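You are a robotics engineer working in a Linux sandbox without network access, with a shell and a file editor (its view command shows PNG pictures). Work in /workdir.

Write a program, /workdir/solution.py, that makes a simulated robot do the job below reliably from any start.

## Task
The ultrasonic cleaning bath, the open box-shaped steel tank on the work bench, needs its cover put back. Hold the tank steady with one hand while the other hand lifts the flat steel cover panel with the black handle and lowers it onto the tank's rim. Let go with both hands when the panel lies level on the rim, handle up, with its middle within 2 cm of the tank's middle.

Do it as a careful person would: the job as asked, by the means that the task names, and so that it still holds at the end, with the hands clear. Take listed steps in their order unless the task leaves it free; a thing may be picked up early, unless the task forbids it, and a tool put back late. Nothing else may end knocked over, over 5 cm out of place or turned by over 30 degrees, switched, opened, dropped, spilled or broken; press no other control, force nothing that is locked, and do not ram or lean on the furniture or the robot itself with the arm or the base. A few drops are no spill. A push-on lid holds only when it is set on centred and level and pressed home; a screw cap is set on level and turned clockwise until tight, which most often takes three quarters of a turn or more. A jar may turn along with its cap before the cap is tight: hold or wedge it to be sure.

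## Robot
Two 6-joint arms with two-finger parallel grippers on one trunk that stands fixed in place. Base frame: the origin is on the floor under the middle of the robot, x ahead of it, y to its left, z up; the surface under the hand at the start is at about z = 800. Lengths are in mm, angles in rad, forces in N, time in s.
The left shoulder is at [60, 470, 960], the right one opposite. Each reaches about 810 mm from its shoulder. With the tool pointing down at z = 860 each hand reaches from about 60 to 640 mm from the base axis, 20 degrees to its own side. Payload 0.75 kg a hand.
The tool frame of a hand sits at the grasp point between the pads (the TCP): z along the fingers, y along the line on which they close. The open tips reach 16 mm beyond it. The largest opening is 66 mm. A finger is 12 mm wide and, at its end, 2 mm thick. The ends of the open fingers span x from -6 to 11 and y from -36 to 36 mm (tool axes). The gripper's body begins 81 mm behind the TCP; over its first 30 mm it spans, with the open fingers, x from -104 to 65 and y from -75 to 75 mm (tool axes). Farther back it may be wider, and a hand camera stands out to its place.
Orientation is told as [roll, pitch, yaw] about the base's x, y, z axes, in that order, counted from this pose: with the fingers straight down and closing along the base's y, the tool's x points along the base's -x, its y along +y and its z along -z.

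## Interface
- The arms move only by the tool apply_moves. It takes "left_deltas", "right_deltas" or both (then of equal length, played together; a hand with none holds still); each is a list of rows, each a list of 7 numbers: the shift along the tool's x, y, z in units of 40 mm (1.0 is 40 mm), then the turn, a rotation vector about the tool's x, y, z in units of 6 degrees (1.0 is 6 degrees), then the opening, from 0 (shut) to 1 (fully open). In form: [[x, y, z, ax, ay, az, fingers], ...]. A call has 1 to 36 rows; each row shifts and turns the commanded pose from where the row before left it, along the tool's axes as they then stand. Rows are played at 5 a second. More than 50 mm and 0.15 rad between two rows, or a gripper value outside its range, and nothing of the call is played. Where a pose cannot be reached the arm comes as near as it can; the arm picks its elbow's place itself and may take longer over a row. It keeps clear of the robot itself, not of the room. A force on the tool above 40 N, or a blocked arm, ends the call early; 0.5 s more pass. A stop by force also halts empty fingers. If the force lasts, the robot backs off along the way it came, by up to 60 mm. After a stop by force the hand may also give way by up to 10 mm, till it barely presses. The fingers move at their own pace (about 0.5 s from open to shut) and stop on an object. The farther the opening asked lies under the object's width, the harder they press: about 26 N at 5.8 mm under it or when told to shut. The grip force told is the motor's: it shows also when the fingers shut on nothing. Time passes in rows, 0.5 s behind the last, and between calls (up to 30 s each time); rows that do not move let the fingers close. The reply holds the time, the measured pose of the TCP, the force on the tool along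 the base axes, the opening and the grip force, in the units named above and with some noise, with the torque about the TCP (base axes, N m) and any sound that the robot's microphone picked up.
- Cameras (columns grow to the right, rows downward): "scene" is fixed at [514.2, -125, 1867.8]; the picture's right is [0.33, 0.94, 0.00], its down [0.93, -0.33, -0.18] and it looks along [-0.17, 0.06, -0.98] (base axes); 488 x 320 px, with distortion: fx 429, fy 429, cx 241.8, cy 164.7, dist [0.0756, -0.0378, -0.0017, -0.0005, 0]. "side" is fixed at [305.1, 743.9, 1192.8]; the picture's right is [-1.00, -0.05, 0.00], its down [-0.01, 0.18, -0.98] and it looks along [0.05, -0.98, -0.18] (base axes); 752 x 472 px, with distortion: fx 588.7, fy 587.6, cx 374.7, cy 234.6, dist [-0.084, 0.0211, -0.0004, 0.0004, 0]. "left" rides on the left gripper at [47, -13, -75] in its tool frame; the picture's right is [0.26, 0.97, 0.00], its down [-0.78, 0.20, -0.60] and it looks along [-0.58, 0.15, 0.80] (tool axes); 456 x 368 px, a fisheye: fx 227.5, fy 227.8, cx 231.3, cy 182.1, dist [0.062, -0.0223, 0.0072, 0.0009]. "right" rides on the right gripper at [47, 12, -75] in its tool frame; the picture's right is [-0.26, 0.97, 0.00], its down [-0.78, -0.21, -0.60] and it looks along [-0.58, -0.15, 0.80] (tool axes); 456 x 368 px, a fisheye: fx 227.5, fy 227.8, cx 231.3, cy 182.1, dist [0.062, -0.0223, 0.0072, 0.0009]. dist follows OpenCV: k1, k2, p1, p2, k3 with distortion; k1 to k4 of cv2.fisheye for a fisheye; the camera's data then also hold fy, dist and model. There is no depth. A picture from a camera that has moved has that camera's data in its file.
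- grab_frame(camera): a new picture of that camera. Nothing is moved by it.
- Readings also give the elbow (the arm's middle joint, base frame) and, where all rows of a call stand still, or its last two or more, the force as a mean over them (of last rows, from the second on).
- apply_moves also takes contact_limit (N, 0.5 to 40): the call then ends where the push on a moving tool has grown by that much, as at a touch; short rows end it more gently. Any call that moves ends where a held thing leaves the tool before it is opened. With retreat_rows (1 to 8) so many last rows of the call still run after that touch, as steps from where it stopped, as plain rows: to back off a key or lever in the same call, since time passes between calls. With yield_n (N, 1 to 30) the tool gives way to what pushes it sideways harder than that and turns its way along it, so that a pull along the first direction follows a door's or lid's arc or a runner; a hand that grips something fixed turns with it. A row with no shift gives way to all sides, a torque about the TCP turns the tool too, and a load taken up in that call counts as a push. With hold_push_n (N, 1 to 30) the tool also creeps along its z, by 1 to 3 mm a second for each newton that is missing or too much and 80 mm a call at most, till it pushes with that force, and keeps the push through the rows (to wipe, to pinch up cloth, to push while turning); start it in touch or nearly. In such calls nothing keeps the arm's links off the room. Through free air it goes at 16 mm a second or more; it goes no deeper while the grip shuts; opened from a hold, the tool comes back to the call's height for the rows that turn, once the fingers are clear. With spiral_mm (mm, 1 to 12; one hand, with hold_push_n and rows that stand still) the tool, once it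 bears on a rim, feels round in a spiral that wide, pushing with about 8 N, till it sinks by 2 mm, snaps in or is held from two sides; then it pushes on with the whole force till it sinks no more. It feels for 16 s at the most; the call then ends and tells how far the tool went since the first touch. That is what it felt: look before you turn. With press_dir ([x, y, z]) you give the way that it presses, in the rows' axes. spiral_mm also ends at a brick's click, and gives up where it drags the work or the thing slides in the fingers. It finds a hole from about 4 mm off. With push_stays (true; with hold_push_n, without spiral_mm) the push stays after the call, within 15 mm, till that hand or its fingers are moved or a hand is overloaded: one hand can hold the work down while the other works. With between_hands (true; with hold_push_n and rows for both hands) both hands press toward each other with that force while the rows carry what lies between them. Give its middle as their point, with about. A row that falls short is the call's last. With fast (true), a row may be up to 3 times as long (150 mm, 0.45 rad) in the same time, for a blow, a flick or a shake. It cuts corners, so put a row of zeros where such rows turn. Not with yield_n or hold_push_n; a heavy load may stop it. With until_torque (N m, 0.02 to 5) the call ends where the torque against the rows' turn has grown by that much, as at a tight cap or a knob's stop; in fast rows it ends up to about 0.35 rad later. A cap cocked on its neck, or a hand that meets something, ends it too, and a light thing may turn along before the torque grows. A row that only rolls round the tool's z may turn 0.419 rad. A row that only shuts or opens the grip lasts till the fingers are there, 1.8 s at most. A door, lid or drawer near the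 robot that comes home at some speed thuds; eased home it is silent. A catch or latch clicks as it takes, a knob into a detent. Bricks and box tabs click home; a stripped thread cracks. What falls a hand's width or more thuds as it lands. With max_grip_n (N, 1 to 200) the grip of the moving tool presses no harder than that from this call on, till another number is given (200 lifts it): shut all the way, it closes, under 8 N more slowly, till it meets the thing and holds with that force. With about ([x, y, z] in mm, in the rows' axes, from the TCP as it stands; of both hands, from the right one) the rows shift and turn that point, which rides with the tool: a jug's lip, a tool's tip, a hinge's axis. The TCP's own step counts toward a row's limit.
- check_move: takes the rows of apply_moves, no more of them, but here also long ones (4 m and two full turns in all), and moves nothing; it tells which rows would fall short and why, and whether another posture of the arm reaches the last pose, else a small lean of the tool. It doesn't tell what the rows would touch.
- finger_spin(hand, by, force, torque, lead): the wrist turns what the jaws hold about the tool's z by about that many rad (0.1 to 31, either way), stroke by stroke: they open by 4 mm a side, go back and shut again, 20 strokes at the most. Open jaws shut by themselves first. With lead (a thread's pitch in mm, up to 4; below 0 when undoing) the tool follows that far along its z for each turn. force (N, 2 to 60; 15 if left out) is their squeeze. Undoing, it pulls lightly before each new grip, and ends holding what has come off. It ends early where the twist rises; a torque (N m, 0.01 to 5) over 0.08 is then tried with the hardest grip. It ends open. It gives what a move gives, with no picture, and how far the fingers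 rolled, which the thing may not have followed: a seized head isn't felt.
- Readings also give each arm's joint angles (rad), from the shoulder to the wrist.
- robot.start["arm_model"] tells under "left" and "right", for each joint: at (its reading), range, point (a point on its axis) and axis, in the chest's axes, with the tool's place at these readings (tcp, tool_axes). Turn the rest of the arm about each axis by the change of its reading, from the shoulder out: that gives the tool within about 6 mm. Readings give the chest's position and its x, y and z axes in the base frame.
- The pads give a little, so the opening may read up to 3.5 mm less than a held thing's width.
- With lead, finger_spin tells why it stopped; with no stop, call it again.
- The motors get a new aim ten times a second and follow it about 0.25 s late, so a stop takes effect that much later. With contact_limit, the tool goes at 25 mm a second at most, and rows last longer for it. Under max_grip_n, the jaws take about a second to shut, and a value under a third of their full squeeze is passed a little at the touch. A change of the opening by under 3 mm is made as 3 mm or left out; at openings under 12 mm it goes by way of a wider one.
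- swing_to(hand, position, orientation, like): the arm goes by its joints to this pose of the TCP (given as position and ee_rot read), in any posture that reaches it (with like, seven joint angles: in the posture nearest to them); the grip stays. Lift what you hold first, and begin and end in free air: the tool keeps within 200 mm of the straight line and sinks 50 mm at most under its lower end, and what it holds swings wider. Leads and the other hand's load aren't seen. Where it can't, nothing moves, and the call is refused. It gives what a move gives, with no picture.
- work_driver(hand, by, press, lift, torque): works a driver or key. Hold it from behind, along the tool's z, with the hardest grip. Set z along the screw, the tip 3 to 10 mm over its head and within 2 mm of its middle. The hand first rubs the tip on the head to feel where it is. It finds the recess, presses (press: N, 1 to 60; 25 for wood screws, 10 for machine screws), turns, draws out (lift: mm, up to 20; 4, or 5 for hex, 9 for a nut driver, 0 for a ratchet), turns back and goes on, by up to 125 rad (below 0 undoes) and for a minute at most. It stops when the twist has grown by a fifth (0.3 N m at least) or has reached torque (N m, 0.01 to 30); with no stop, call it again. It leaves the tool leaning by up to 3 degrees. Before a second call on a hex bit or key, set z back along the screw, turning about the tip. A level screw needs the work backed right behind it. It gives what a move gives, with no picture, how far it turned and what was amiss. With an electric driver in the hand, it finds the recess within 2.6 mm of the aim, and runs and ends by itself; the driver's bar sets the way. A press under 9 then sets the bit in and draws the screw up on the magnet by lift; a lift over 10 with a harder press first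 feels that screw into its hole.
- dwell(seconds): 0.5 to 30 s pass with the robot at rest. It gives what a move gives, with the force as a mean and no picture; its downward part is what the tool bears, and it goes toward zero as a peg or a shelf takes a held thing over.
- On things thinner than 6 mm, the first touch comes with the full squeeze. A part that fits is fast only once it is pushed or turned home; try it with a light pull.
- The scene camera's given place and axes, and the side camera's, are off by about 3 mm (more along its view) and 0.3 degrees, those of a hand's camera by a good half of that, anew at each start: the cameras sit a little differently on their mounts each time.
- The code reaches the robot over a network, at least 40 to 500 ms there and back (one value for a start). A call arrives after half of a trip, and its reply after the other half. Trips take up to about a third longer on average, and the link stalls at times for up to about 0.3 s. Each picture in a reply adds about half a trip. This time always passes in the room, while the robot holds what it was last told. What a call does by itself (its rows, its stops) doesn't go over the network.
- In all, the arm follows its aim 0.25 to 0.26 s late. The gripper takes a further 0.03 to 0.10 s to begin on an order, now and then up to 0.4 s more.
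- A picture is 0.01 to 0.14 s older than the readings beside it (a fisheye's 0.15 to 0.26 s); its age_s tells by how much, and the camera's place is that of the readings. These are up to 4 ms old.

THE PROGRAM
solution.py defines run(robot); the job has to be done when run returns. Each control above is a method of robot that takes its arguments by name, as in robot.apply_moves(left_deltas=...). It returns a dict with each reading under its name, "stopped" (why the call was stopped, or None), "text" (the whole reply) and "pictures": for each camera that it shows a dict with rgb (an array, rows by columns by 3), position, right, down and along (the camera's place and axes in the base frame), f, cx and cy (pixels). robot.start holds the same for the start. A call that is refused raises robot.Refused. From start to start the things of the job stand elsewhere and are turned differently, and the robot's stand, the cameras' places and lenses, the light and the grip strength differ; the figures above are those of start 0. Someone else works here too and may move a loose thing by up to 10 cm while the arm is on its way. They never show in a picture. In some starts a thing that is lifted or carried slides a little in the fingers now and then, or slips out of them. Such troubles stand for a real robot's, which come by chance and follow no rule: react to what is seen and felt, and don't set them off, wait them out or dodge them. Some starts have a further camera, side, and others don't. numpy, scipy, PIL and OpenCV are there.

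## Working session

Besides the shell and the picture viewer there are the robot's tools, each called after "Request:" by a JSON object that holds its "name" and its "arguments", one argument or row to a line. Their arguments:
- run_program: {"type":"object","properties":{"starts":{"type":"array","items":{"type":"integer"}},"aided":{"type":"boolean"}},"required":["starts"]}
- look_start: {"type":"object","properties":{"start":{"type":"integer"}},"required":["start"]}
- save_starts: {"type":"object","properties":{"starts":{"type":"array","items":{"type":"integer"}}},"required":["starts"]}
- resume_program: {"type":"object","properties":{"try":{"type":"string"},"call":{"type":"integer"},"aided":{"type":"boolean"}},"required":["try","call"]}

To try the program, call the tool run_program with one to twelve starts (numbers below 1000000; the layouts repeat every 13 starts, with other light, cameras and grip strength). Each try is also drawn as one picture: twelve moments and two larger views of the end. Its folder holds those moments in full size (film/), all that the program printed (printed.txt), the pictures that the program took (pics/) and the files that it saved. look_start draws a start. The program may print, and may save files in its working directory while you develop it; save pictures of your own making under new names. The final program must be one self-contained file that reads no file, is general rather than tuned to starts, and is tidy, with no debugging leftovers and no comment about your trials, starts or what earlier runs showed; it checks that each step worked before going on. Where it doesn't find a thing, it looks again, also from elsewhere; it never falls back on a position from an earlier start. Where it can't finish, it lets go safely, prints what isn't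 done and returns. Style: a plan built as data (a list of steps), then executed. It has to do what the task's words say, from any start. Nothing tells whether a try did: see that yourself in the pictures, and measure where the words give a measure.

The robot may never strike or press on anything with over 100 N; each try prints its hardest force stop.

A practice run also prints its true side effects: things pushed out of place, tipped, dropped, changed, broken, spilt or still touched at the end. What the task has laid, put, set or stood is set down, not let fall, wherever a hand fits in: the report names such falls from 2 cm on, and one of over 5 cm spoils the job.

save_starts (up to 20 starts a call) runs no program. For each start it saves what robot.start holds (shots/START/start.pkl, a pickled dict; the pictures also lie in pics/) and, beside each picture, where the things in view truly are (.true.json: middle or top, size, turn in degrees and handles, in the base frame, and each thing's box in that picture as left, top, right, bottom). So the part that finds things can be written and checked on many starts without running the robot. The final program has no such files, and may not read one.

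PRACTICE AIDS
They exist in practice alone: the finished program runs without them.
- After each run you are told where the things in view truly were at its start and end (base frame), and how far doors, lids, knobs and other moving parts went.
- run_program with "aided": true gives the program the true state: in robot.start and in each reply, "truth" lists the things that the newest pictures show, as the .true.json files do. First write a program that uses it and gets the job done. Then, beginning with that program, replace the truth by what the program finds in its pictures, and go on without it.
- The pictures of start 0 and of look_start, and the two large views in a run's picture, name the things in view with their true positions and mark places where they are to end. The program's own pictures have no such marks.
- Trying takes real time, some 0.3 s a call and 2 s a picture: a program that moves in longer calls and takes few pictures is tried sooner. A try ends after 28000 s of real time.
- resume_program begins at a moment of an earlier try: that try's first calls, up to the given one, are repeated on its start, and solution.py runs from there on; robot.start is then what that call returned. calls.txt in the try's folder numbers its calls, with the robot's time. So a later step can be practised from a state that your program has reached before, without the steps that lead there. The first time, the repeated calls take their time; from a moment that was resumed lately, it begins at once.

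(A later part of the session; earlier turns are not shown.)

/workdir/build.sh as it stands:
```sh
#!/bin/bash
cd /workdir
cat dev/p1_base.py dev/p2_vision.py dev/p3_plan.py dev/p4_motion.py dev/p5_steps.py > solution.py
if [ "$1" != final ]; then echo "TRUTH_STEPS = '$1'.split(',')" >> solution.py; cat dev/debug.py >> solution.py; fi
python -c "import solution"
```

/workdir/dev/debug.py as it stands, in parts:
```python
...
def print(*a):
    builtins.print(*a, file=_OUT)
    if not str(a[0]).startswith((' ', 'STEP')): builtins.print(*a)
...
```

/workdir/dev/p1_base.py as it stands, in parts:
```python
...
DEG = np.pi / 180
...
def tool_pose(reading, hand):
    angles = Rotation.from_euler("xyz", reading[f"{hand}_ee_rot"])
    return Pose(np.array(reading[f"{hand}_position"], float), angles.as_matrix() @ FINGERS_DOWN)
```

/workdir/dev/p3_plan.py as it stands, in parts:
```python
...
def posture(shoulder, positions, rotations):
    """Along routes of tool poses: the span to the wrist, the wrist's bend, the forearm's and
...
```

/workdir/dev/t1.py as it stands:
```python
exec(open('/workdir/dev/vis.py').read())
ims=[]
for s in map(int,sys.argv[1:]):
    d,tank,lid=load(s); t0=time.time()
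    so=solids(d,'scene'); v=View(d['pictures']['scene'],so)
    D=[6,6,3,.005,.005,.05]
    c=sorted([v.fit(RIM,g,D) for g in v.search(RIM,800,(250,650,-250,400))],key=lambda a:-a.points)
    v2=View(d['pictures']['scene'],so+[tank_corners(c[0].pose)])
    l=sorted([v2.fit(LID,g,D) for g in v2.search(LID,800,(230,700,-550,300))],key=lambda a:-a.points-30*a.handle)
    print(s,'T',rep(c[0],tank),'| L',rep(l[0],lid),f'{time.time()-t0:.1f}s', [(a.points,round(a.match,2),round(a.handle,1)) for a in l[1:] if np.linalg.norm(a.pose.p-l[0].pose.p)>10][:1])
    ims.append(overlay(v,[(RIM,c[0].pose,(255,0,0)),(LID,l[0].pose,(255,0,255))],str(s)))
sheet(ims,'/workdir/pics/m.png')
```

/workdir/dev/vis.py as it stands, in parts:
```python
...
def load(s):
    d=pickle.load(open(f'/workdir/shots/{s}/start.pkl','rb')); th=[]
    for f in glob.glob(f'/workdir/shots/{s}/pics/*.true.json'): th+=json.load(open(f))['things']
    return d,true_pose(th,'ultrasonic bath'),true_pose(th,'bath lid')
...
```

```bash
cd /workdir && ./build.sh none && cat dev/vis.py && python dev/t1.py $(seq 0 19) && ls runs
```

```text
import sys,pickle,json,glob,time
exec(open('/workdir/dev/p1_base.py').read()); exec(open('/workdir/dev/p2_vision.py').read())
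np.set_printoptions(precision=1,suppress=True,linewidth=170)
def solids(read,cam):
    out=[]
    for h in('left','right'):
        t=tool_pose(read,h); parts=finger_parts(read[h+'_finger_gap'])+palm_parts(h)[:(1 if h==cam else 4)]
        out+=[t.apply(p) for p in parts]
        if h!=cam:
            e=np.array(read[h+'_elbow']); out+=[rod(t.apply([0,0,-WRIST]),e,32),rod(e,np.array([60,470 if h=='left' else -470,960]),32)]
    return out
def overlay(v,items,tag='',S=1):
    im=v.picture['rgb'].copy(); im[v.clear<.5]=(im[v.clear<.5]*0.6+[0,0,70]).astype(np.uint8)
    im=cv2.resize(im,None,fx=S,fy=S,interpolation=cv2.INTER_CUBIC)
    for o,pose,col in items:
        P,_,_=o.facing(pose.inverse().apply(v.eye))
        for u in v.project(pose.apply(P)): cv2.circle(im,(int(round((u[0]+.5)*S-.5)),int(round((u[1]+.5)*S-.5))),1,col,-1)
    cv2.putText(im,tag,(5,18),0,0.5,(0,255,0),2); return im
def sheet(ims,name,n=4):
    H=max(i.shape[0] for i in ims);W=max(i.shape[1] for i in ims)
    ims=[np.pad(i,((0,H-i.shape[0]),(0,W-i.shape[1]),(0,0))) for i in ims]
    while len(ims)%n: ims.append(ims[0]*0)
    cv2.imwrite(name,np.vstack([np.hstack(ims[i:i+n]) for i in range(0,len(ims),n)])[...,::-1])
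def true_pose(things,name):
    for t in things:
        if t['name']==name: return level_pose(*t['centre'][:2],t['centre'][2]-t['size'][2]/2,t['yaw']*DEG)
def load(s):
    d=pickle.load(open(f'/workdir/shots/{s}/start.pkl','rb')); th=[]
    for f in glob.glob(f'/workdir/shots/{s}/pics/*.true.json'): th+=json.load(open(f))['things']
    return d,true_pose(th,'ultrasonic bath'),true_pose(th,'bath lid')
def rep(s,t): return f'd={s.pose.p-t.p} dyaw={wrap(s.pose.yaw-t.yaw,np.pi)/DEG:.1f} tilt={s.pose.tilt/DEG:.1f} m={s.match:.2f} n={s.points} h={s.handle:.2f} sp={s.spread:.1f}'
exec(open('/workdir/dev/p3_plan.py').read())
0 T d=[ 0.2 -1.1  1.9] dyaw=0.2 tilt=0.0 m=0.99 n=155 h=0.00 sp=2.7 | L d=[ 0.2 -3.  -0.5] dyaw=-0.4 tilt=0.0 m=1.00 n=156 h=1.00 sp=3.0 1.4s [(110, np.float64(0.67), np.float64(0.4))]
1 T d=[-8.6 -1.6  0.2] dyaw=0.1 tilt=0.0 m=0.97 n=143 h=0.00 sp=2.8 | L d=[-10.1  -2.7  -0.4] dyaw=-0.2 tilt=0.0 m=1.00 n=186 h=1.00 sp=2.6 1.4s [(112, np.float64(0.6), np.float64(0.5))]
2 T d=[ 5.  -0.7 -0.4] dyaw=-0.1 tilt=0.0 m=0.97 n=141 h=0.00 sp=3.0 | L d=[ 6.2 -0.8 -1.2] dyaw=-0.7 tilt=0.0 m=1.00 n=184 h=1.00 sp=2.7 1.4s [(113, np.float64(0.64), np.float64(0.6))]
3 T d=[-0.3  4.3 -0.1] dyaw=-0.2 tilt=0.0 m=0.99 n=113 h=0.00 sp=2.8 | L d=[-1.2  5.4 -1.2] dyaw=-0.7 tilt=0.0 m=0.98 n=120 h=1.00 sp=2.8 1.3s [(77, np.float64(0.56), np.float64(0.6))]
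4 T d=[-2.8  6.1 -0.5] dyaw=-0.2 tilt=0.0 m=1.00 n=126 h=0.00 sp=3.2 | L d=[-2.4  7.2 -1.7] dyaw=-0.1 tilt=0.0 m=1.00 n=186 h=1.00 sp=2.7 1.2s [(126, np.float64(0.68), np.float64(0.6))]
5 T d=[188.1 -13.1  -0. ] dyaw=87.1 tilt=0.0 m=0.63 n=96 h=0.00 sp=3.8 | L d=[-5.2 -1.7 -0.7] dyaw=-0.2 tilt=0.0 m=0.94 n=90 h=1.00 sp=3.5 1.4s [(89, np.float64(0.79), np.float64(0.7))]
6 T d=[-3.9  7.6 -0.2] dyaw=0.3 tilt=0.0 m=0.97 n=129 h=0.00 sp=3.3 | L d=[-2.3 12.  -0.9] dyaw=-0.5 tilt=0.0 m=0.99 n=147 h=0.98 sp=3.2 1.5s [(97, np.float64(0.55), np.float64(0.6))]
7 T d=[-7.3  0.   0.5] dyaw=-0.0 tilt=0.0 m=1.00 n=156 h=0.00 sp=3.2 | L d=[-8.5 -1.2  0. ] dyaw=-0.6 tilt=0.0 m=1.00 n=186 h=1.00 sp=3.1 1.4s [(121, np.float64(0.65), np.float64(0.7))]
8 T d=[7.7 5.6 0.1] dyaw=0.5 tilt=0.0 m=0.99 n=138 h=0.00 sp=2.6 | L d=[11.1  4.3 -0.7] dyaw=1.3 tilt=0.0 m=0.97 n=92 h=0.92 sp=3.1 1.4s [(84, np.float64(0.45), np.float64(0.4))]
9 T d=[-6.5 -1.1 -1.6] dyaw=0.1 tilt=0.1 m=1.00 n=156 h=0.00 sp=3.0 | L d=[-7.7 -0.8 -1.8] dyaw=0.1 tilt=0.0 m=1.00 n=186 h=1.00 sp=3.0 1.3s [(126, np.float64(0.68), np.float64(0.7))]
10 T d=[ 4.5 -0.5  0.5] dyaw=-0.1 tilt=0.0 m=1.00 n=139 h=0.00 sp=2.7 | L d=[ 4.3 -1.8 -0.9] dyaw=-0.3 tilt=0.0 m=0.97 n=115 h=0.98 sp=3.1 1.3s [(78, np.float64(0.59), np.float64(0.5))]
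11 T d=[4.9 7.8 0.2] dyaw=0.1 tilt=0.0 m=0.98 n=128 h=0.00 sp=3.3 | L d=[ 5.9  7.7 -0.9] dyaw=-0.3 tilt=0.0 m=1.00 n=186 h=1.00 sp=3.0 1.3s [(113, np.float64(0.61), np.float64(0.6))]
12 T d=[-0.9  1.  -0.1] dyaw=-0.2 tilt=0.0 m=0.98 n=146 h=0.00 sp=2.7 | L d=[-2.5  0.5 -1.5] dyaw=-0.0 tilt=0.0 m=0.93 n=156 h=1.00 sp=3.1 1.4s [(98, np.float64(0.57), np.float64(0.4))]
13 T d=[-1.6 -3.6  0. ] dyaw=0.2 tilt=0.0 m=0.97 n=133 h=0.00 sp=3.3 | L d=[ 0.1 -3.4 -0.8] dyaw=-0.1 tilt=0.0 m=1.00 n=130 h=1.00 sp=3.3 1.4s [(107, np.float64(0.69), np.float64(0.5))]
14 T d=[-0.8 -2.4 -1.4] dyaw=0.1 tilt=0.1 m=0.98 n=153 h=0.00 sp=2.6 | L d=[-1.9 -2.3 -2.5] dyaw=-0.4 tilt=0.1 m=0.99 n=185 h=1.00 sp=2.8 1.4s [(117, np.float64(0.63), np.float64(0.5))]
15 T d=[ 3.2 -2.1 -1.6] dyaw=-0.3 tilt=0.0 m=1.00 n=139 h=0.00 sp=2.7 | L d=[ 3.  -1.3 -1.1] dyaw=-1.0 tilt=0.0 m=1.00 n=186 h=1.00 sp=2.9 1.3s [(103, np.float64(0.56), np.float64(0.4))]
16 T d=[ 5.  -5.7  0.4] dyaw=-0.1 tilt=0.0 m=0.95 n=139 h=0.00 sp=3.2 | L d=[ 4.4 -5.3 -0.2] dyaw=-0.6 tilt=0.0 m=0.99 n=147 h=1.00 sp=3.1 1.3s [(94, np.float64(0.62), np.float64(0.7))]
17 T d=[-4.4  0.   0.5] dyaw=0.2 tilt=0.0 m=1.00 n=156 h=0.00 sp=2.8 | L d=[-4.5 -1.4 -1. ] dyaw=0.2 tilt=0.0 m=1.00 n=186 h=1.00 sp=2.8 1.3s [(119, np.float64(0.64), np.float64(0.7))]
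18 T d=[ 2.5 -7.6 -1. ] dyaw=-0.5 tilt=0.0 m=0.99 n=129 h=0.00 sp=3.3 | L d=[ 1.7 -4.8 -1.4] dyaw=-0.9 tilt=0.0 m=0.99 n=147 h=1.00 sp=2.8 1.3s [(114, np.float64(0.74), np.float64(0.8))]
19 T d=[-3.   2.5  0.1] dyaw=0.0 tilt=0.0 m=1.00 n=152 h=0.00 sp=3.2 | L d=[-2.8  1.1 -1.1] dyaw=-0.5 tilt=0.0 m=0.98 n=183 h=1.00 sp=3.1 1.3s [(108, np.float64(0.58), np.float64(0.6))]
002_start0
003_start1
004_start0
005_start4
006_start4
007_start0
007_start3
007_start7
007_start9
```

View /workdir/start0/pics/000_scene.png

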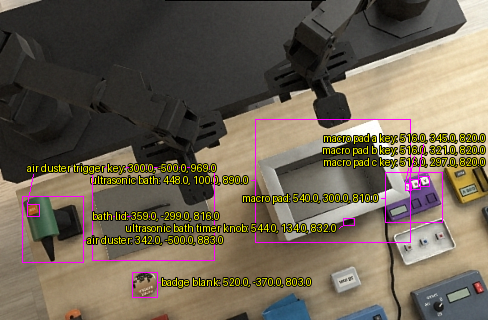

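```bash
cd /workdir && ls runs/007_start7 && grep -v "TRUE lid.* q \[" runs/007_start7/trace.txt | cut -c1-200 | sed -n '20,200p'
```

```text
calls.txt
film
film.png
log.pkl
pics
printed.txt
solution.py
trace.txt
STEP find_tank
    look 3 scene TRUE lid [428.0, -167.0, 816.0] y-11 t0 z800  tank [498.0, 100.0, 890.0] y90 t0 z800
    fit 3 scene RIM p[491.   99.9 800.6] y89.8 up[ 0. -0.] d[ 0.  -1.1  0.6] m1.00 n142 h0.00 sp3.3
    fit 3 scene RIM p[491.   71.2 800.7] y89.8 up[ 0. -0.] d[-0.   0.2  0.7] m0.88 n130 h0.00 sp3.3
STEP find_cover
    look 4 scene TRUE lid [428.0, -167.0, 816.0] y-11 t0 z800  tank [498.0, 100.0, 890.0] y90 t0 z800
    fit 4 scene LID p[ 418.4 -167.5  799.5] y168.0 up[-0. -0.] d[-0.6  1.5 -0.5] m0.99 n185 h1.00 sp3.0
    fit 4 scene LID p[ 419.7 -167.8  800.7] y168.1 up[-0. -0.] d[-14.3   4.2   0.7] m1.00 n186 h1.00 sp3.1
    fit 4 scene LID p[ 417.8 -167.3  798.8] y168.0 up[-0. -0.] d[13.8 -1.3 -1.2] m0.99 n185 h1.00 sp3.0
STEP survey
    grip cost 6.9 lean 55 roll -27 off -18 gap 32 yaw -12
  survey     r t27 n20 p[ 398.6  -40.9 1085.1] lag[-0.8  3.2 -0.5] [ 0.1 -0.1  0.4] F[-11.8 -10.6  -4.7] sp451 g66.1/0.0 L42.3/5.3 
  survey     r t29 n10 p[ 473.8   59.4 1064. ] lag[-0.6  2.6 -0.9] [ 0.1 -0.1  0.3] F[-19.1 -18.9  -7.2] sp554 g66.1/0.1 L42.3/5.4 
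    look 5 right TRUE lid [428.0, -167.0, 816.0] y-11 t0 z800  tank [498.0, 100.0, 890.0] y90 t0 z800
    fit 5 right RIM p[497.7  89.7 788.8] y91.6 up[-1.3  2.3] d[  6.7 -10.2 -11.2] m0.78 n52 h0.00 sp3.8
SURVEY [493.6  96.8 968.6] 91.62112081125058 [-1.3  2.3]
  survey     r t31 n6 p[ 398.5  -34.1 1071.6] lag[-0.7 -3.6 13. ] [ 0.9 -1.1 -0.2] F[13.6 13.2  2.8] sp453 g66.1/0.1 L42.3/5.1 
STEP reach_handle
    grip cost 6.9 lean 55 roll -27 off -18 gap 32 yaw -12
  reach_hand r t35 n17 p[ 401.1 -155.1 1093.4] lag[ 3.4  0.1 -1.7] [-0.2 -0.1 -0.4] F[ -8.1 -17.3  -5.4] sp501 g45.8/0.1 L42.3/5.5 
  reach_hand r t38 n10 p[ 403.4 -152.2  917.7] lag[ 1.1 -2.8 -6. ] [-1.   0.2  0.3] F[1.  5.5 6. ] sp450 g45.8/0.1 L42.3/5.3 
    look 6 right TRUE lid [428.0, -167.0, 816.0] y-11 t0 z800  tank [499.0, 100.0, 890.0] y90 t0 z800
    fit 6 right LID p[ 441.8 -156.   815.2] y-8.0 up[-3.9  2.3] d[22.1 11.8 15.2] m0.91 n88 h1.00 sp2.1
  reach_hand r t40 n7 p[ 420.9 -142.6  869. ] lag[ 2.4 -0.1 -4. ] [-0.2 -0.2  0.1] F[ -5.4 -10.1   4.8] sp453 g45.8/0.0 L42.3/5.5 
  reach_hand r t41 n2 p[ 422.3 -140.7  869.7] lag[ 2.4  0.7 -2.6] [ 0.  -0.1  0.2] F[ -6.8 -12.1   5. ] sp455 g45.8/0.1 L42.3/5.2 
    look 7 right TRUE lid [428.0, -167.0, 816.0] y-11 t0 z800  tank [499.0, 100.0, 890.0] y90 t0 z800
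    fit 7 right LID p[ 441.6 -152.5  814.3] y-7.6 up[-3.6  2.4] d[-0.2  3.5 -1. ] m0.81 n72 h0.62 sp2.5
  reach_hand r t42 n3 p[ 423.4 -137.1  862.7] lag[ 1.2  1.5 -3.1] [-0.1 -0.2  0.4] F[ -7.2 -14.3   4.7] sp458 g31.8/0.0 L42.3/5.4 
  reach_hand r t44 n4 p[ 422.8 -138.4  851.7] lag[ 0.6 -4.3 -6.6] [-0.9 -0.1  0.3] F[0.9 5.6 4.7] sp455 g31.8/0.1 L42.3/5.4 
  reach_hand r t45 n3 p[ 422.2 -144.4  847.5] lag[ 0.5 -4.1 -5.9] [-0.9  0.2  0.2] F[1.3 5.8 4.6] sp450 g31.8/0.0 L42.3/5.9 
    look 8 right TRUE lid [428.0, -167.0, 816.0] y-11 t0 z800  tank [499.0, 100.0, 890.0] y90 t0 z800
    fit 8 right LID p[ 441.3 -151.4  814.2] y-7.4 up[-3.3  2.5] d[-0.3  1.1 -0. ] m0.82 n71 h0.58 sp2.7
  reach_hand r t46 n2 p[ 422.7 -145.4  845.1] lag[-0.2 -3.7 -6.2] [-0.8  0.6  0.3] F[0.3 2.4 4.2] sp450 g31.8/0.0 L42.3/4.9 
BIAS [21.6 16.4 14.2]
STEP grip_handle
  grip_handl r t48 n5 p[ 422.6 -145.2  844.3] lag[-0.1 -3.9 -5.4] [-0.6  0.3 -0. ] F[-1.   1.4  5. ] sp450 g7.3/28.1 L42.3/5.5 
STEP lift_cover
  lift_cover r t50 n5 p[ 420.  -155.   844.8] lag[ 2.5 -0.2 14.1] [ 0.9 -0.8  0.1] F[  7.9  15.5 -13. ] sp443 g7.3/27.8 L42.3/5.3 
  lift_cover r t51 n5 p[ 422.1 -152.5  861.9] lag[ 2.9  1.  16.5] [ 1.3 -1.3 -0. ] F[  3.6   7.8 -11.1] sp443 g7.3/27.8 L42.3/5.0 
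    look 9 right TRUE lid [427.0, -175.0, 834.0] y-12 t1 z816  tank [499.0, 100.0, 890.0] y90 t0 z800
    fit 9 right LID p[ 440.9 -159.7  830.9] y-7.8 up[-3.6  2.2] d[ 0.4 -0.8 -0.8] m0.87 n39 h1.00 sp4.0
  lift_cover r t54 n13 p[ 422.  -162.7 1056. ] lag[ 2.3 -2.2 17.3] [ 1.8 -1.5 -0.1] F[ -0.6  -1.5 -11.2] sp479 g7.3/28.6 L42.3/5.4 
    look 10 right TRUE lid [427.0, -176.0, 1025.0] y-9 t5 z995  tank [499.0, 100.0, 890.0] y90 t0 z800
    fit 10 right LID p[ 438.1 -169.5 1023.5] y-7.8 up[0.8 1.1] d[-0.3 -0.2 -0. ] m0.84 n38 h1.00 sp4.1
STEP carry_cover
  carry_cove r t56 n3 p[ 422.2 -163.2 1066.2] lag[ 1.7 -2.3 18.5] [ 1.7 -1.9 -0.1] F[ -1.7   0.2 -11.5] sp482 g7.3/27.9 L42.3/4.7 
  carry_cove r t63 n31 p[ 467.7   56.8 1075.5] lag[1.3 2.  4.9] [ 0.7 -0.4 -0. ] F[-20.3 -17.9  -9.3] sp555 g7.3/28.4 L42.3/4.7 
    look 11 right TRUE lid [479.0, 60.0, 1068.0] y87 t5 z1039  tank [499.0, 100.0, 890.0] y90 t0 z800
    fit 11 right LID p[ 472.3   73.  1042.5] y90.0 up[0.4 0.7] d[ 0.9 -0.7 -0.4] m0.76 n32 h1.00 sp4.1
  carry_cove r t65 n6 p[ 488.6   83.7 1041.6] lag[-1.2  1.6  4.1] [ 0.5 -0.5  0. ] F[-21.8 -22.6  -7.3] sp572 g7.3/27.8 L42.3/5.3 
STEP lower_cover
  lower_cove r t66 n4 p[ 488.8   84.8 1032.6] lag[-1.4  0.5 -1.9] [ 0.1 -0.1 -0. ] F[6.4 4.6 5.1] sp569 g7.3/28.0 L42.3/5.5 
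  lower_cove r t67 n2 p[ 488.1   84.6 1026.8] lag[-0.7  0.7 -1.1] [ 0.1 -0.1 -0. ] F[6.2 4.7 5.3] sp566 g7.3/27.8 L42.3/5.5 
  lower_cove r t68 n2 p[ 488.    84.2 1022. ] lag[-0.6  1.1 -1.3] [ 0.1 -0.1 -0. ] F[6.2 5.  5. ] sp565 g7.3/28.0 L42.3/5.5 
  lower_cove r t69 n2 p[ 487.4   84.2 1016.9] lag[-0.   1.1 -1.2] [ 0.1 -0.2 -0.1] F[6.1 3.6 5.3] sp563 g7.3/27.7 L42.3/5.2 
  lower_cove r t70 n2 p[ 487.1   84.1 1013.2] lag[ 0.3  1.2 -2.5] [ 0.1  0.1 -0.3] F[0.3 0.3 4.2] sp562 g7.3/28.1 L42.3/4.7 
  lower_cove r t71 n2 p[ 487.6   84.5 1009.8] lag[-0.2  0.8 -4.1] [-0.1  0.2 -0.2] F[5.4 4.2 4.8] sp561 g7.3/28.6 L42.3/5.6 
  lower_cove r t72 n2 p[ 487.6   84.6 1005.6] lag[-0.2  0.7 -4.9] [-0.2  0.1 -0.3] F[4.2 5.2 4.9] sp560 g7.3/28.2 L42.3/5.2 
  lower_cove r t73 n2 p[ 487.7   85.2 1003.2] lag[-0.3  0.1 -7.5] [-0.3  0.3 -0.2] F[5.1 4.5 7. ] sp559 g7.3/27.9 L42.3/5.2 
  lower_cove r t74 n2 p[ 488.5   85.9 1003.2] lag[ -1.1  -0.6 -12.5] [-0.8  0.5 -0.2] F[5.3 3.7 9.7] sp559 g7.3/28.4 L42.3/5.1 
    look 12 scene TRUE lid [504.0, 86.0, 996.0] y85 t0 z980  tank [499.0, 100.0, 890.0] y90 t0 z800
LANDED [493.9 103.3 970.9] 90.04468326597215 [-0.9 -1.4]
  lower_cove r t75 n4 p[ 488.5   86.  1003.2] lag[ 0.  -0.1  0. ] [ 0.  -0.1  0. ] F[-14.9 -13.8  -2. ] sp559 g7.3/28.2 L42.3/5.1 
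STEP release_cover
  release_co r t77 n4 p[ 488.4   85.8 1003. ] lag[0.1 0.1 0.2] [ 0.2 -0.2 -0. ] F[-14.  -13.4  -1.3] sp559 g32.2/0.0 L42.3/4.9 
  release_co r t78 n3 p[ 487.6   85.7 1001.6] lag[-2.8  0.  10.7] [ 0.5 -0.5  0.2] F[11.2  8.3  0.8] sp559 g32.2/0.1 L42.3/5.2 
  release_co r t80 n4 p[ 484.8   86.7 1000.3] lag[-2.9 -1.  22.5] [ 1.3 -1.5  0.3] F[14.4 14.4 -2.9] sp559 g32.2/0.2 L42.3/5.3 
  release_co r t81 n4 p[ 483.2   87.  1006.4] lag[-1.4 -2.4 28.2] [ 1.7 -2.1  0.1] F[ 8.   8.4 -4.4] sp559 g32.2/0.1 L42.3/4.7 
  release_co r t82 n3 p[ 483.4   86.4 1015.5] lag[-0.1 -3.1 24.4] [ 1.3 -1.7 -0.1] F[22.  22.5  0.3] sp559 g32.2/0.1 L42.3/5.0 
  release_co r t83 n2 p[ 483.9   85.1 1019.2] lag[-3.1 -2.7 24.4] [ 1.1 -1.2  0.1] F[19.3 18.1 -1.4] sp559 g40.2/0.2 L42.3/5.1 
  release_co r t85 n4 p[ 476.7   83.5 1032.1] lag[-4.4 -1.  22.1] [ 0.9 -1.   0.2] F[20.1 20.5 -0.8] sp557 g48.3/0.0 L42.3/4.9 
  release_co r t86 n6 p[ 448.8   55.  1058.3] lag[-0.6 -4.4 20.3] [ 1.3 -1.5 -0.1] F[17.9 19.6  2.5] sp530 g60.2/0.1 L42.3/5.1 
  release_co r t88 n7 p[ 360.   -62.2 1096.9] lag[-1.7 -2.4  6.2] [ 0.5 -0.6 -0.3] F[11.2 12.1  1.2] sp422 g60.2/0.1 L42.3/4.9 
  release_co r t91 n0 p[ 203.9 -520.9 1147.2] lag[-3.9  0.9  2.8] [-0.3 -0.5 -0.7] F[ 7.8 -0.7  5.2] sp417 g60.2/0.0 L42.3/4.9 
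    look 13 scene TRUE lid [504.0, 86.0, 996.0] y85 t0 z980  tank [499.0, 100.0, 890.0] y90 t0 z800
    fit 13 scene LID p[497.1  85.3 979.6] y85.0 up[0. 0.] d[  6.1 -14.5  -0.4] m0.73 n125 h1.00 sp2.3
CHECK [  6.1 -14.5 179.6]
STEP release_tank
  release_ta l t93 n6 p[414.3 232.  934.4] lag[ 3.1 -1.6  6.9] [-0.9 -0.9  0.4] F[-2.   0.3  0.3] sp237 g66.1/0.1 L66.1/0.1 
  release_ta l t97 n16 p[ 374.1  270.7 1037. ] lag[ 1.5  0.4 14.4] [-0.7 -1.7  0.3] F[  0.7  -0.7 -10.5] sp220 g66.1/0.1 L66.1/0.1 
```

```bash
cd /workdir && cat > /tmp/c.py <<'EOF'
exec(open('/workdir/dev/vis.py').read())
np.set_printoptions(precision=2)
S=np.array([60,-470,960.])
for r in ('007_start7','007_start0','007_start3'):
    L=pickle.load(open(f'/workdir/runs/{r}/log.pkl','rb'))
    for e in L:
        if e['cam']=='right' or e is L[0]:
            T=tool_pose(e['read'],'right'); sp,b,f,h,fa=[x[0] for x in posture(S,T.p[None],T.R[None])]
            print(r,e['tag'],np.array(e['read']['right_joint angles']),f'span {sp:.0f} f {f:.2f} b {b:.2f} h {h:.2f} head {np.arctan2(fa[1],fa[0]):.2f} slope {np.arcsin(fa[2]):.2f}')
print(L[0]['read']['arm_model']['left'])
import collections
H=collections.defaultdict(list)
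for s in range(13):
    for f in glob.glob(f'/workdir/shots/{s}/pics/*.true.json'):
        for t in json.load(open(f))['things']:
            if t['foot_top_z'][1]>930: H[t['name']].append((s,t['centre'][:2],t['foot_top_z'][1]))
for k,v in H.items(): print(k,sorted(set((a,tuple(b),c) for a,b,c in v))[:4])
EOF
python /tmp/c.py
```

```text
007_start7 find_tank [-0.38 -0.63  0.    1.8   0.02  1.97 -0.37] span 421 f 0.02 b 1.99 h -0.36 head -0.38 slope 0.41
007_start7 survey [ 0.79  0.58  0.    1.03  0.67  0.66 -1.36] span 554 f 0.67 b 0.67 h -1.36 head 0.79 slope -0.03
007_start7 reach_handle [ 1.12  0.52  0.    1.66 -1.08  1.32  1.59] span 450 f -1.08 b 1.32 h 1.58 head 1.12 slope -0.60
007_start7 reach_handle [ 1.11  0.67  0.    1.64 -1.22  1.27  1.68] span 455 f -1.22 b 1.27 h 1.68 head 1.11 slope -0.72
007_start7 reach_handle [ 1.11  0.7   0.    1.66 -1.25  1.24  1.74] span 450 f -1.25 b 1.24 h 1.73 head 1.11 slope -0.78
007_start7 lift_cover [ 1.1   0.65  0.    1.7  -1.24  1.23  1.7 ] span 443 f -1.24 b 1.24 h 1.69 head 1.10 slope -0.77
007_start7 lift_cover [ 1.07  0.29  0.    1.51 -1.04  1.41  1.15] span 479 f -1.05 b 1.42 h 1.14 head 1.07 slope -0.23
007_start7 carry_cover [ 0.8   0.56  0.    1.02  0.63  0.7  -1.35] span 555 f 0.63 b 0.71 h -1.34 head 0.80 slope 0.00
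007_start0 find_tank [-0.38 -0.61  0.    1.8   0.02  1.97 -0.38] span 421 f 0.02 b 1.98 h -0.37 head -0.38 slope 0.39
007_start0 survey [ 1.02  0.53  0.    1.07 -0.25  0.64 -0.67] span 549 f -0.25 b 0.64 h -0.68 head 1.02 slope -0.02
007_start0 reach_handle [ 0.31 -0.32  0.    2.65  1.77  0.4  -3.07] span 203 f 1.70 b 0.40 h -3.00 head 0.31 slope -0.73
007_start0 reach_handle [ 0.33 -0.32  0.    2.65  1.77  0.38 -3.05] span 203 f 1.69 b 0.37 h -2.96 head 0.32 slope -0.74
007_start0 reach_handle [ 0.32 -0.31  0.    2.65  1.78  0.38 -3.07] span 203 f 1.71 b 0.38 h -2.99 head 0.31 slope -0.75
007_start3 find_tank [-0.4  -0.62  0.    1.81  0.03  1.97 -0.39] span 420 f 0.02 b 1.98 h -0.39 head -0.40 slope 0.40
007_start3 survey [ 0.9   0.64  0.    0.94  0.64  0.64 -1.24] span 565 f 0.64 b 0.64 h -1.23 head 0.90 slope -0.00
007_start3 reach_handle [ 1.23  0.54  0.    1.64 -1.16  1.26  1.64] span 454 f -1.16 b 1.27 h 1.63 head 1.23 slope -0.60
007_start3 reach_handle [ 1.25  0.73  0.    1.54 -1.2   1.24  1.74] span 474 f -1.20 b 1.24 h 1.73 head 1.25 slope -0.68
007_start3 reach_handle [ 1.25  0.75  0.    1.57 -1.22  1.22  1.8 ] span 468 f -1.22 b 1.22 h 1.79 head 1.25 slope -0.74
007_start3 lift_cover [ 1.24  0.69  0.    1.64 -1.22  1.21  1.78] span 455 f -1.21 b 1.21 h 1.77 head 1.24 slope -0.75
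{'at': [0.87005, 0.10489, 0.0, 1.30044, 0.00087, 1.74917, 0.86848], 'range': [[-3.05433, 3.05433], [-1.81514, 1.22173], [0.0, 0.0], [0.03491, 3.10669], [-3.05433, 3.05433], [-1.8326, 2.19911], [-3.05433, 3.05433]], 'point': [[60.0, 470.0, -48.0], [60.0, 470.0, 0.0], [60.0, 470.0, 0.0], [118.4, 400.7, 292.1], [245.6, 249.9, 325.1], [309.2, 174.6, 341.5], [308.3, 175.5, 236.8]], 'axis': [[0.0, 0.0, -1.0], [0.7644, 0.6448, 0.0], [0.0, 0.0, 0.0], [0.7644, 0.6448, 0.0], [-0.636, 0.7539, -0.1647], [0.7645, 0.6447, -0.0008], [0.0089, -0.0093, 0.9999]], 'slides': [False, False, False, False, False, False, False], 'tcp': [307.5, 176.4, 141.8], 'tool_axes': [[-1.0, 0.001, 0.0081], [0.001, 1.0, 0.0093], [-0.0081, 0.0093, -0.9999]]}Traceback (most recent call last):
  File "/tmp/c.py", line 16, in <module>
    if t['foot_top_z'][1]>930: H[t['name']].append((s,t['centre'][:2],t['foot_top_z'][1]))
       ~^^^^^^^^^^^^^^
KeyError: 'foot_top_z'
```

```bash
cd /workdir && cat > /tmp/c.py <<'EOF'
exec(open('/workdir/dev/vis.py').read())
import collections
H=collections.defaultdict(list)
for s in range(13):
    for f in glob.glob(f'/workdir/shots/{s}/pics/*.true.json'):
        for t in json.load(open(f))['things']:
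            if 'foot_top_z' in t and t['foot_top_z'][1]>900: H[t['name']].append((s,t['centre'][:2],t['foot_top_z'][1]))
for k,v in H.items(): print(k,sorted(set((a,tuple(b),c) for a,b,c in v))[:13])
for s in range(13):
    d,tank,lid=load(s); print(s,tank.p[:2],lid.p[:2],round(lid.yaw/DEG))
EOF
python /tmp/c.py
```

```text
ultrasonic bath [(0, (448.0, 100.0), 980.0), (1, (448.0, 100.0), 980.0), (2, (448.0, 50.0), 980.0), (3, (448.0, 150.0), 980.0), (4, (448.0, 100.0), 980.0), (5, (448.0, 50.0), 980.0), (6, (448.0, 100.0), 980.0), (7, (498.0, 100.0), 980.0), (8, (448.0, 50.0), 980.0), (9, (448.0, 150.0), 980.0), (10, (498.0, 100.0), 980.0), (11, (448.0, 150.0), 980.0), (12, (448.0, 100.0), 980.0)]
air duster [(0, (342.0, -500.0), 967.0), (1, (342.0, -500.0), 967.0), (2, (342.0, -550.0), 967.0), (3, (342.0, -450.0), 967.0), (5, (342.0, -550.0), 967.0), (6, (342.0, -500.0), 967.0), (8, (342.0, -550.0), 967.0), (9, (343.0, -450.0), 967.0), (11, (343.0, -450.0), 967.0), (12, (343.0, -500.0), 967.0)]
0 [448. 100.] [ 359. -299.] 88
1 [448. 100.] [ 495. -156.] -173
2 [448.  50.] [ 477. -253.] -8
3 [448. 150.] [397. -91.] -3
4 [448. 100.] [ 394. -206.] -8
5 [448.  50.] [ 332. -221.] -5
6 [448. 100.] [ 356. -264.] -89
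7 [498. 100.] [ 428. -167.] -11
8 [448.  50.] [ 389. -202.] -172
9 [448. 150.] [473. -96.] 6
10 [498. 100.] [ 408. -172.] -167
11 [448. 150.] [ 493. -123.] -165
12 [448. 100.] [ 360. -302.] -71
```

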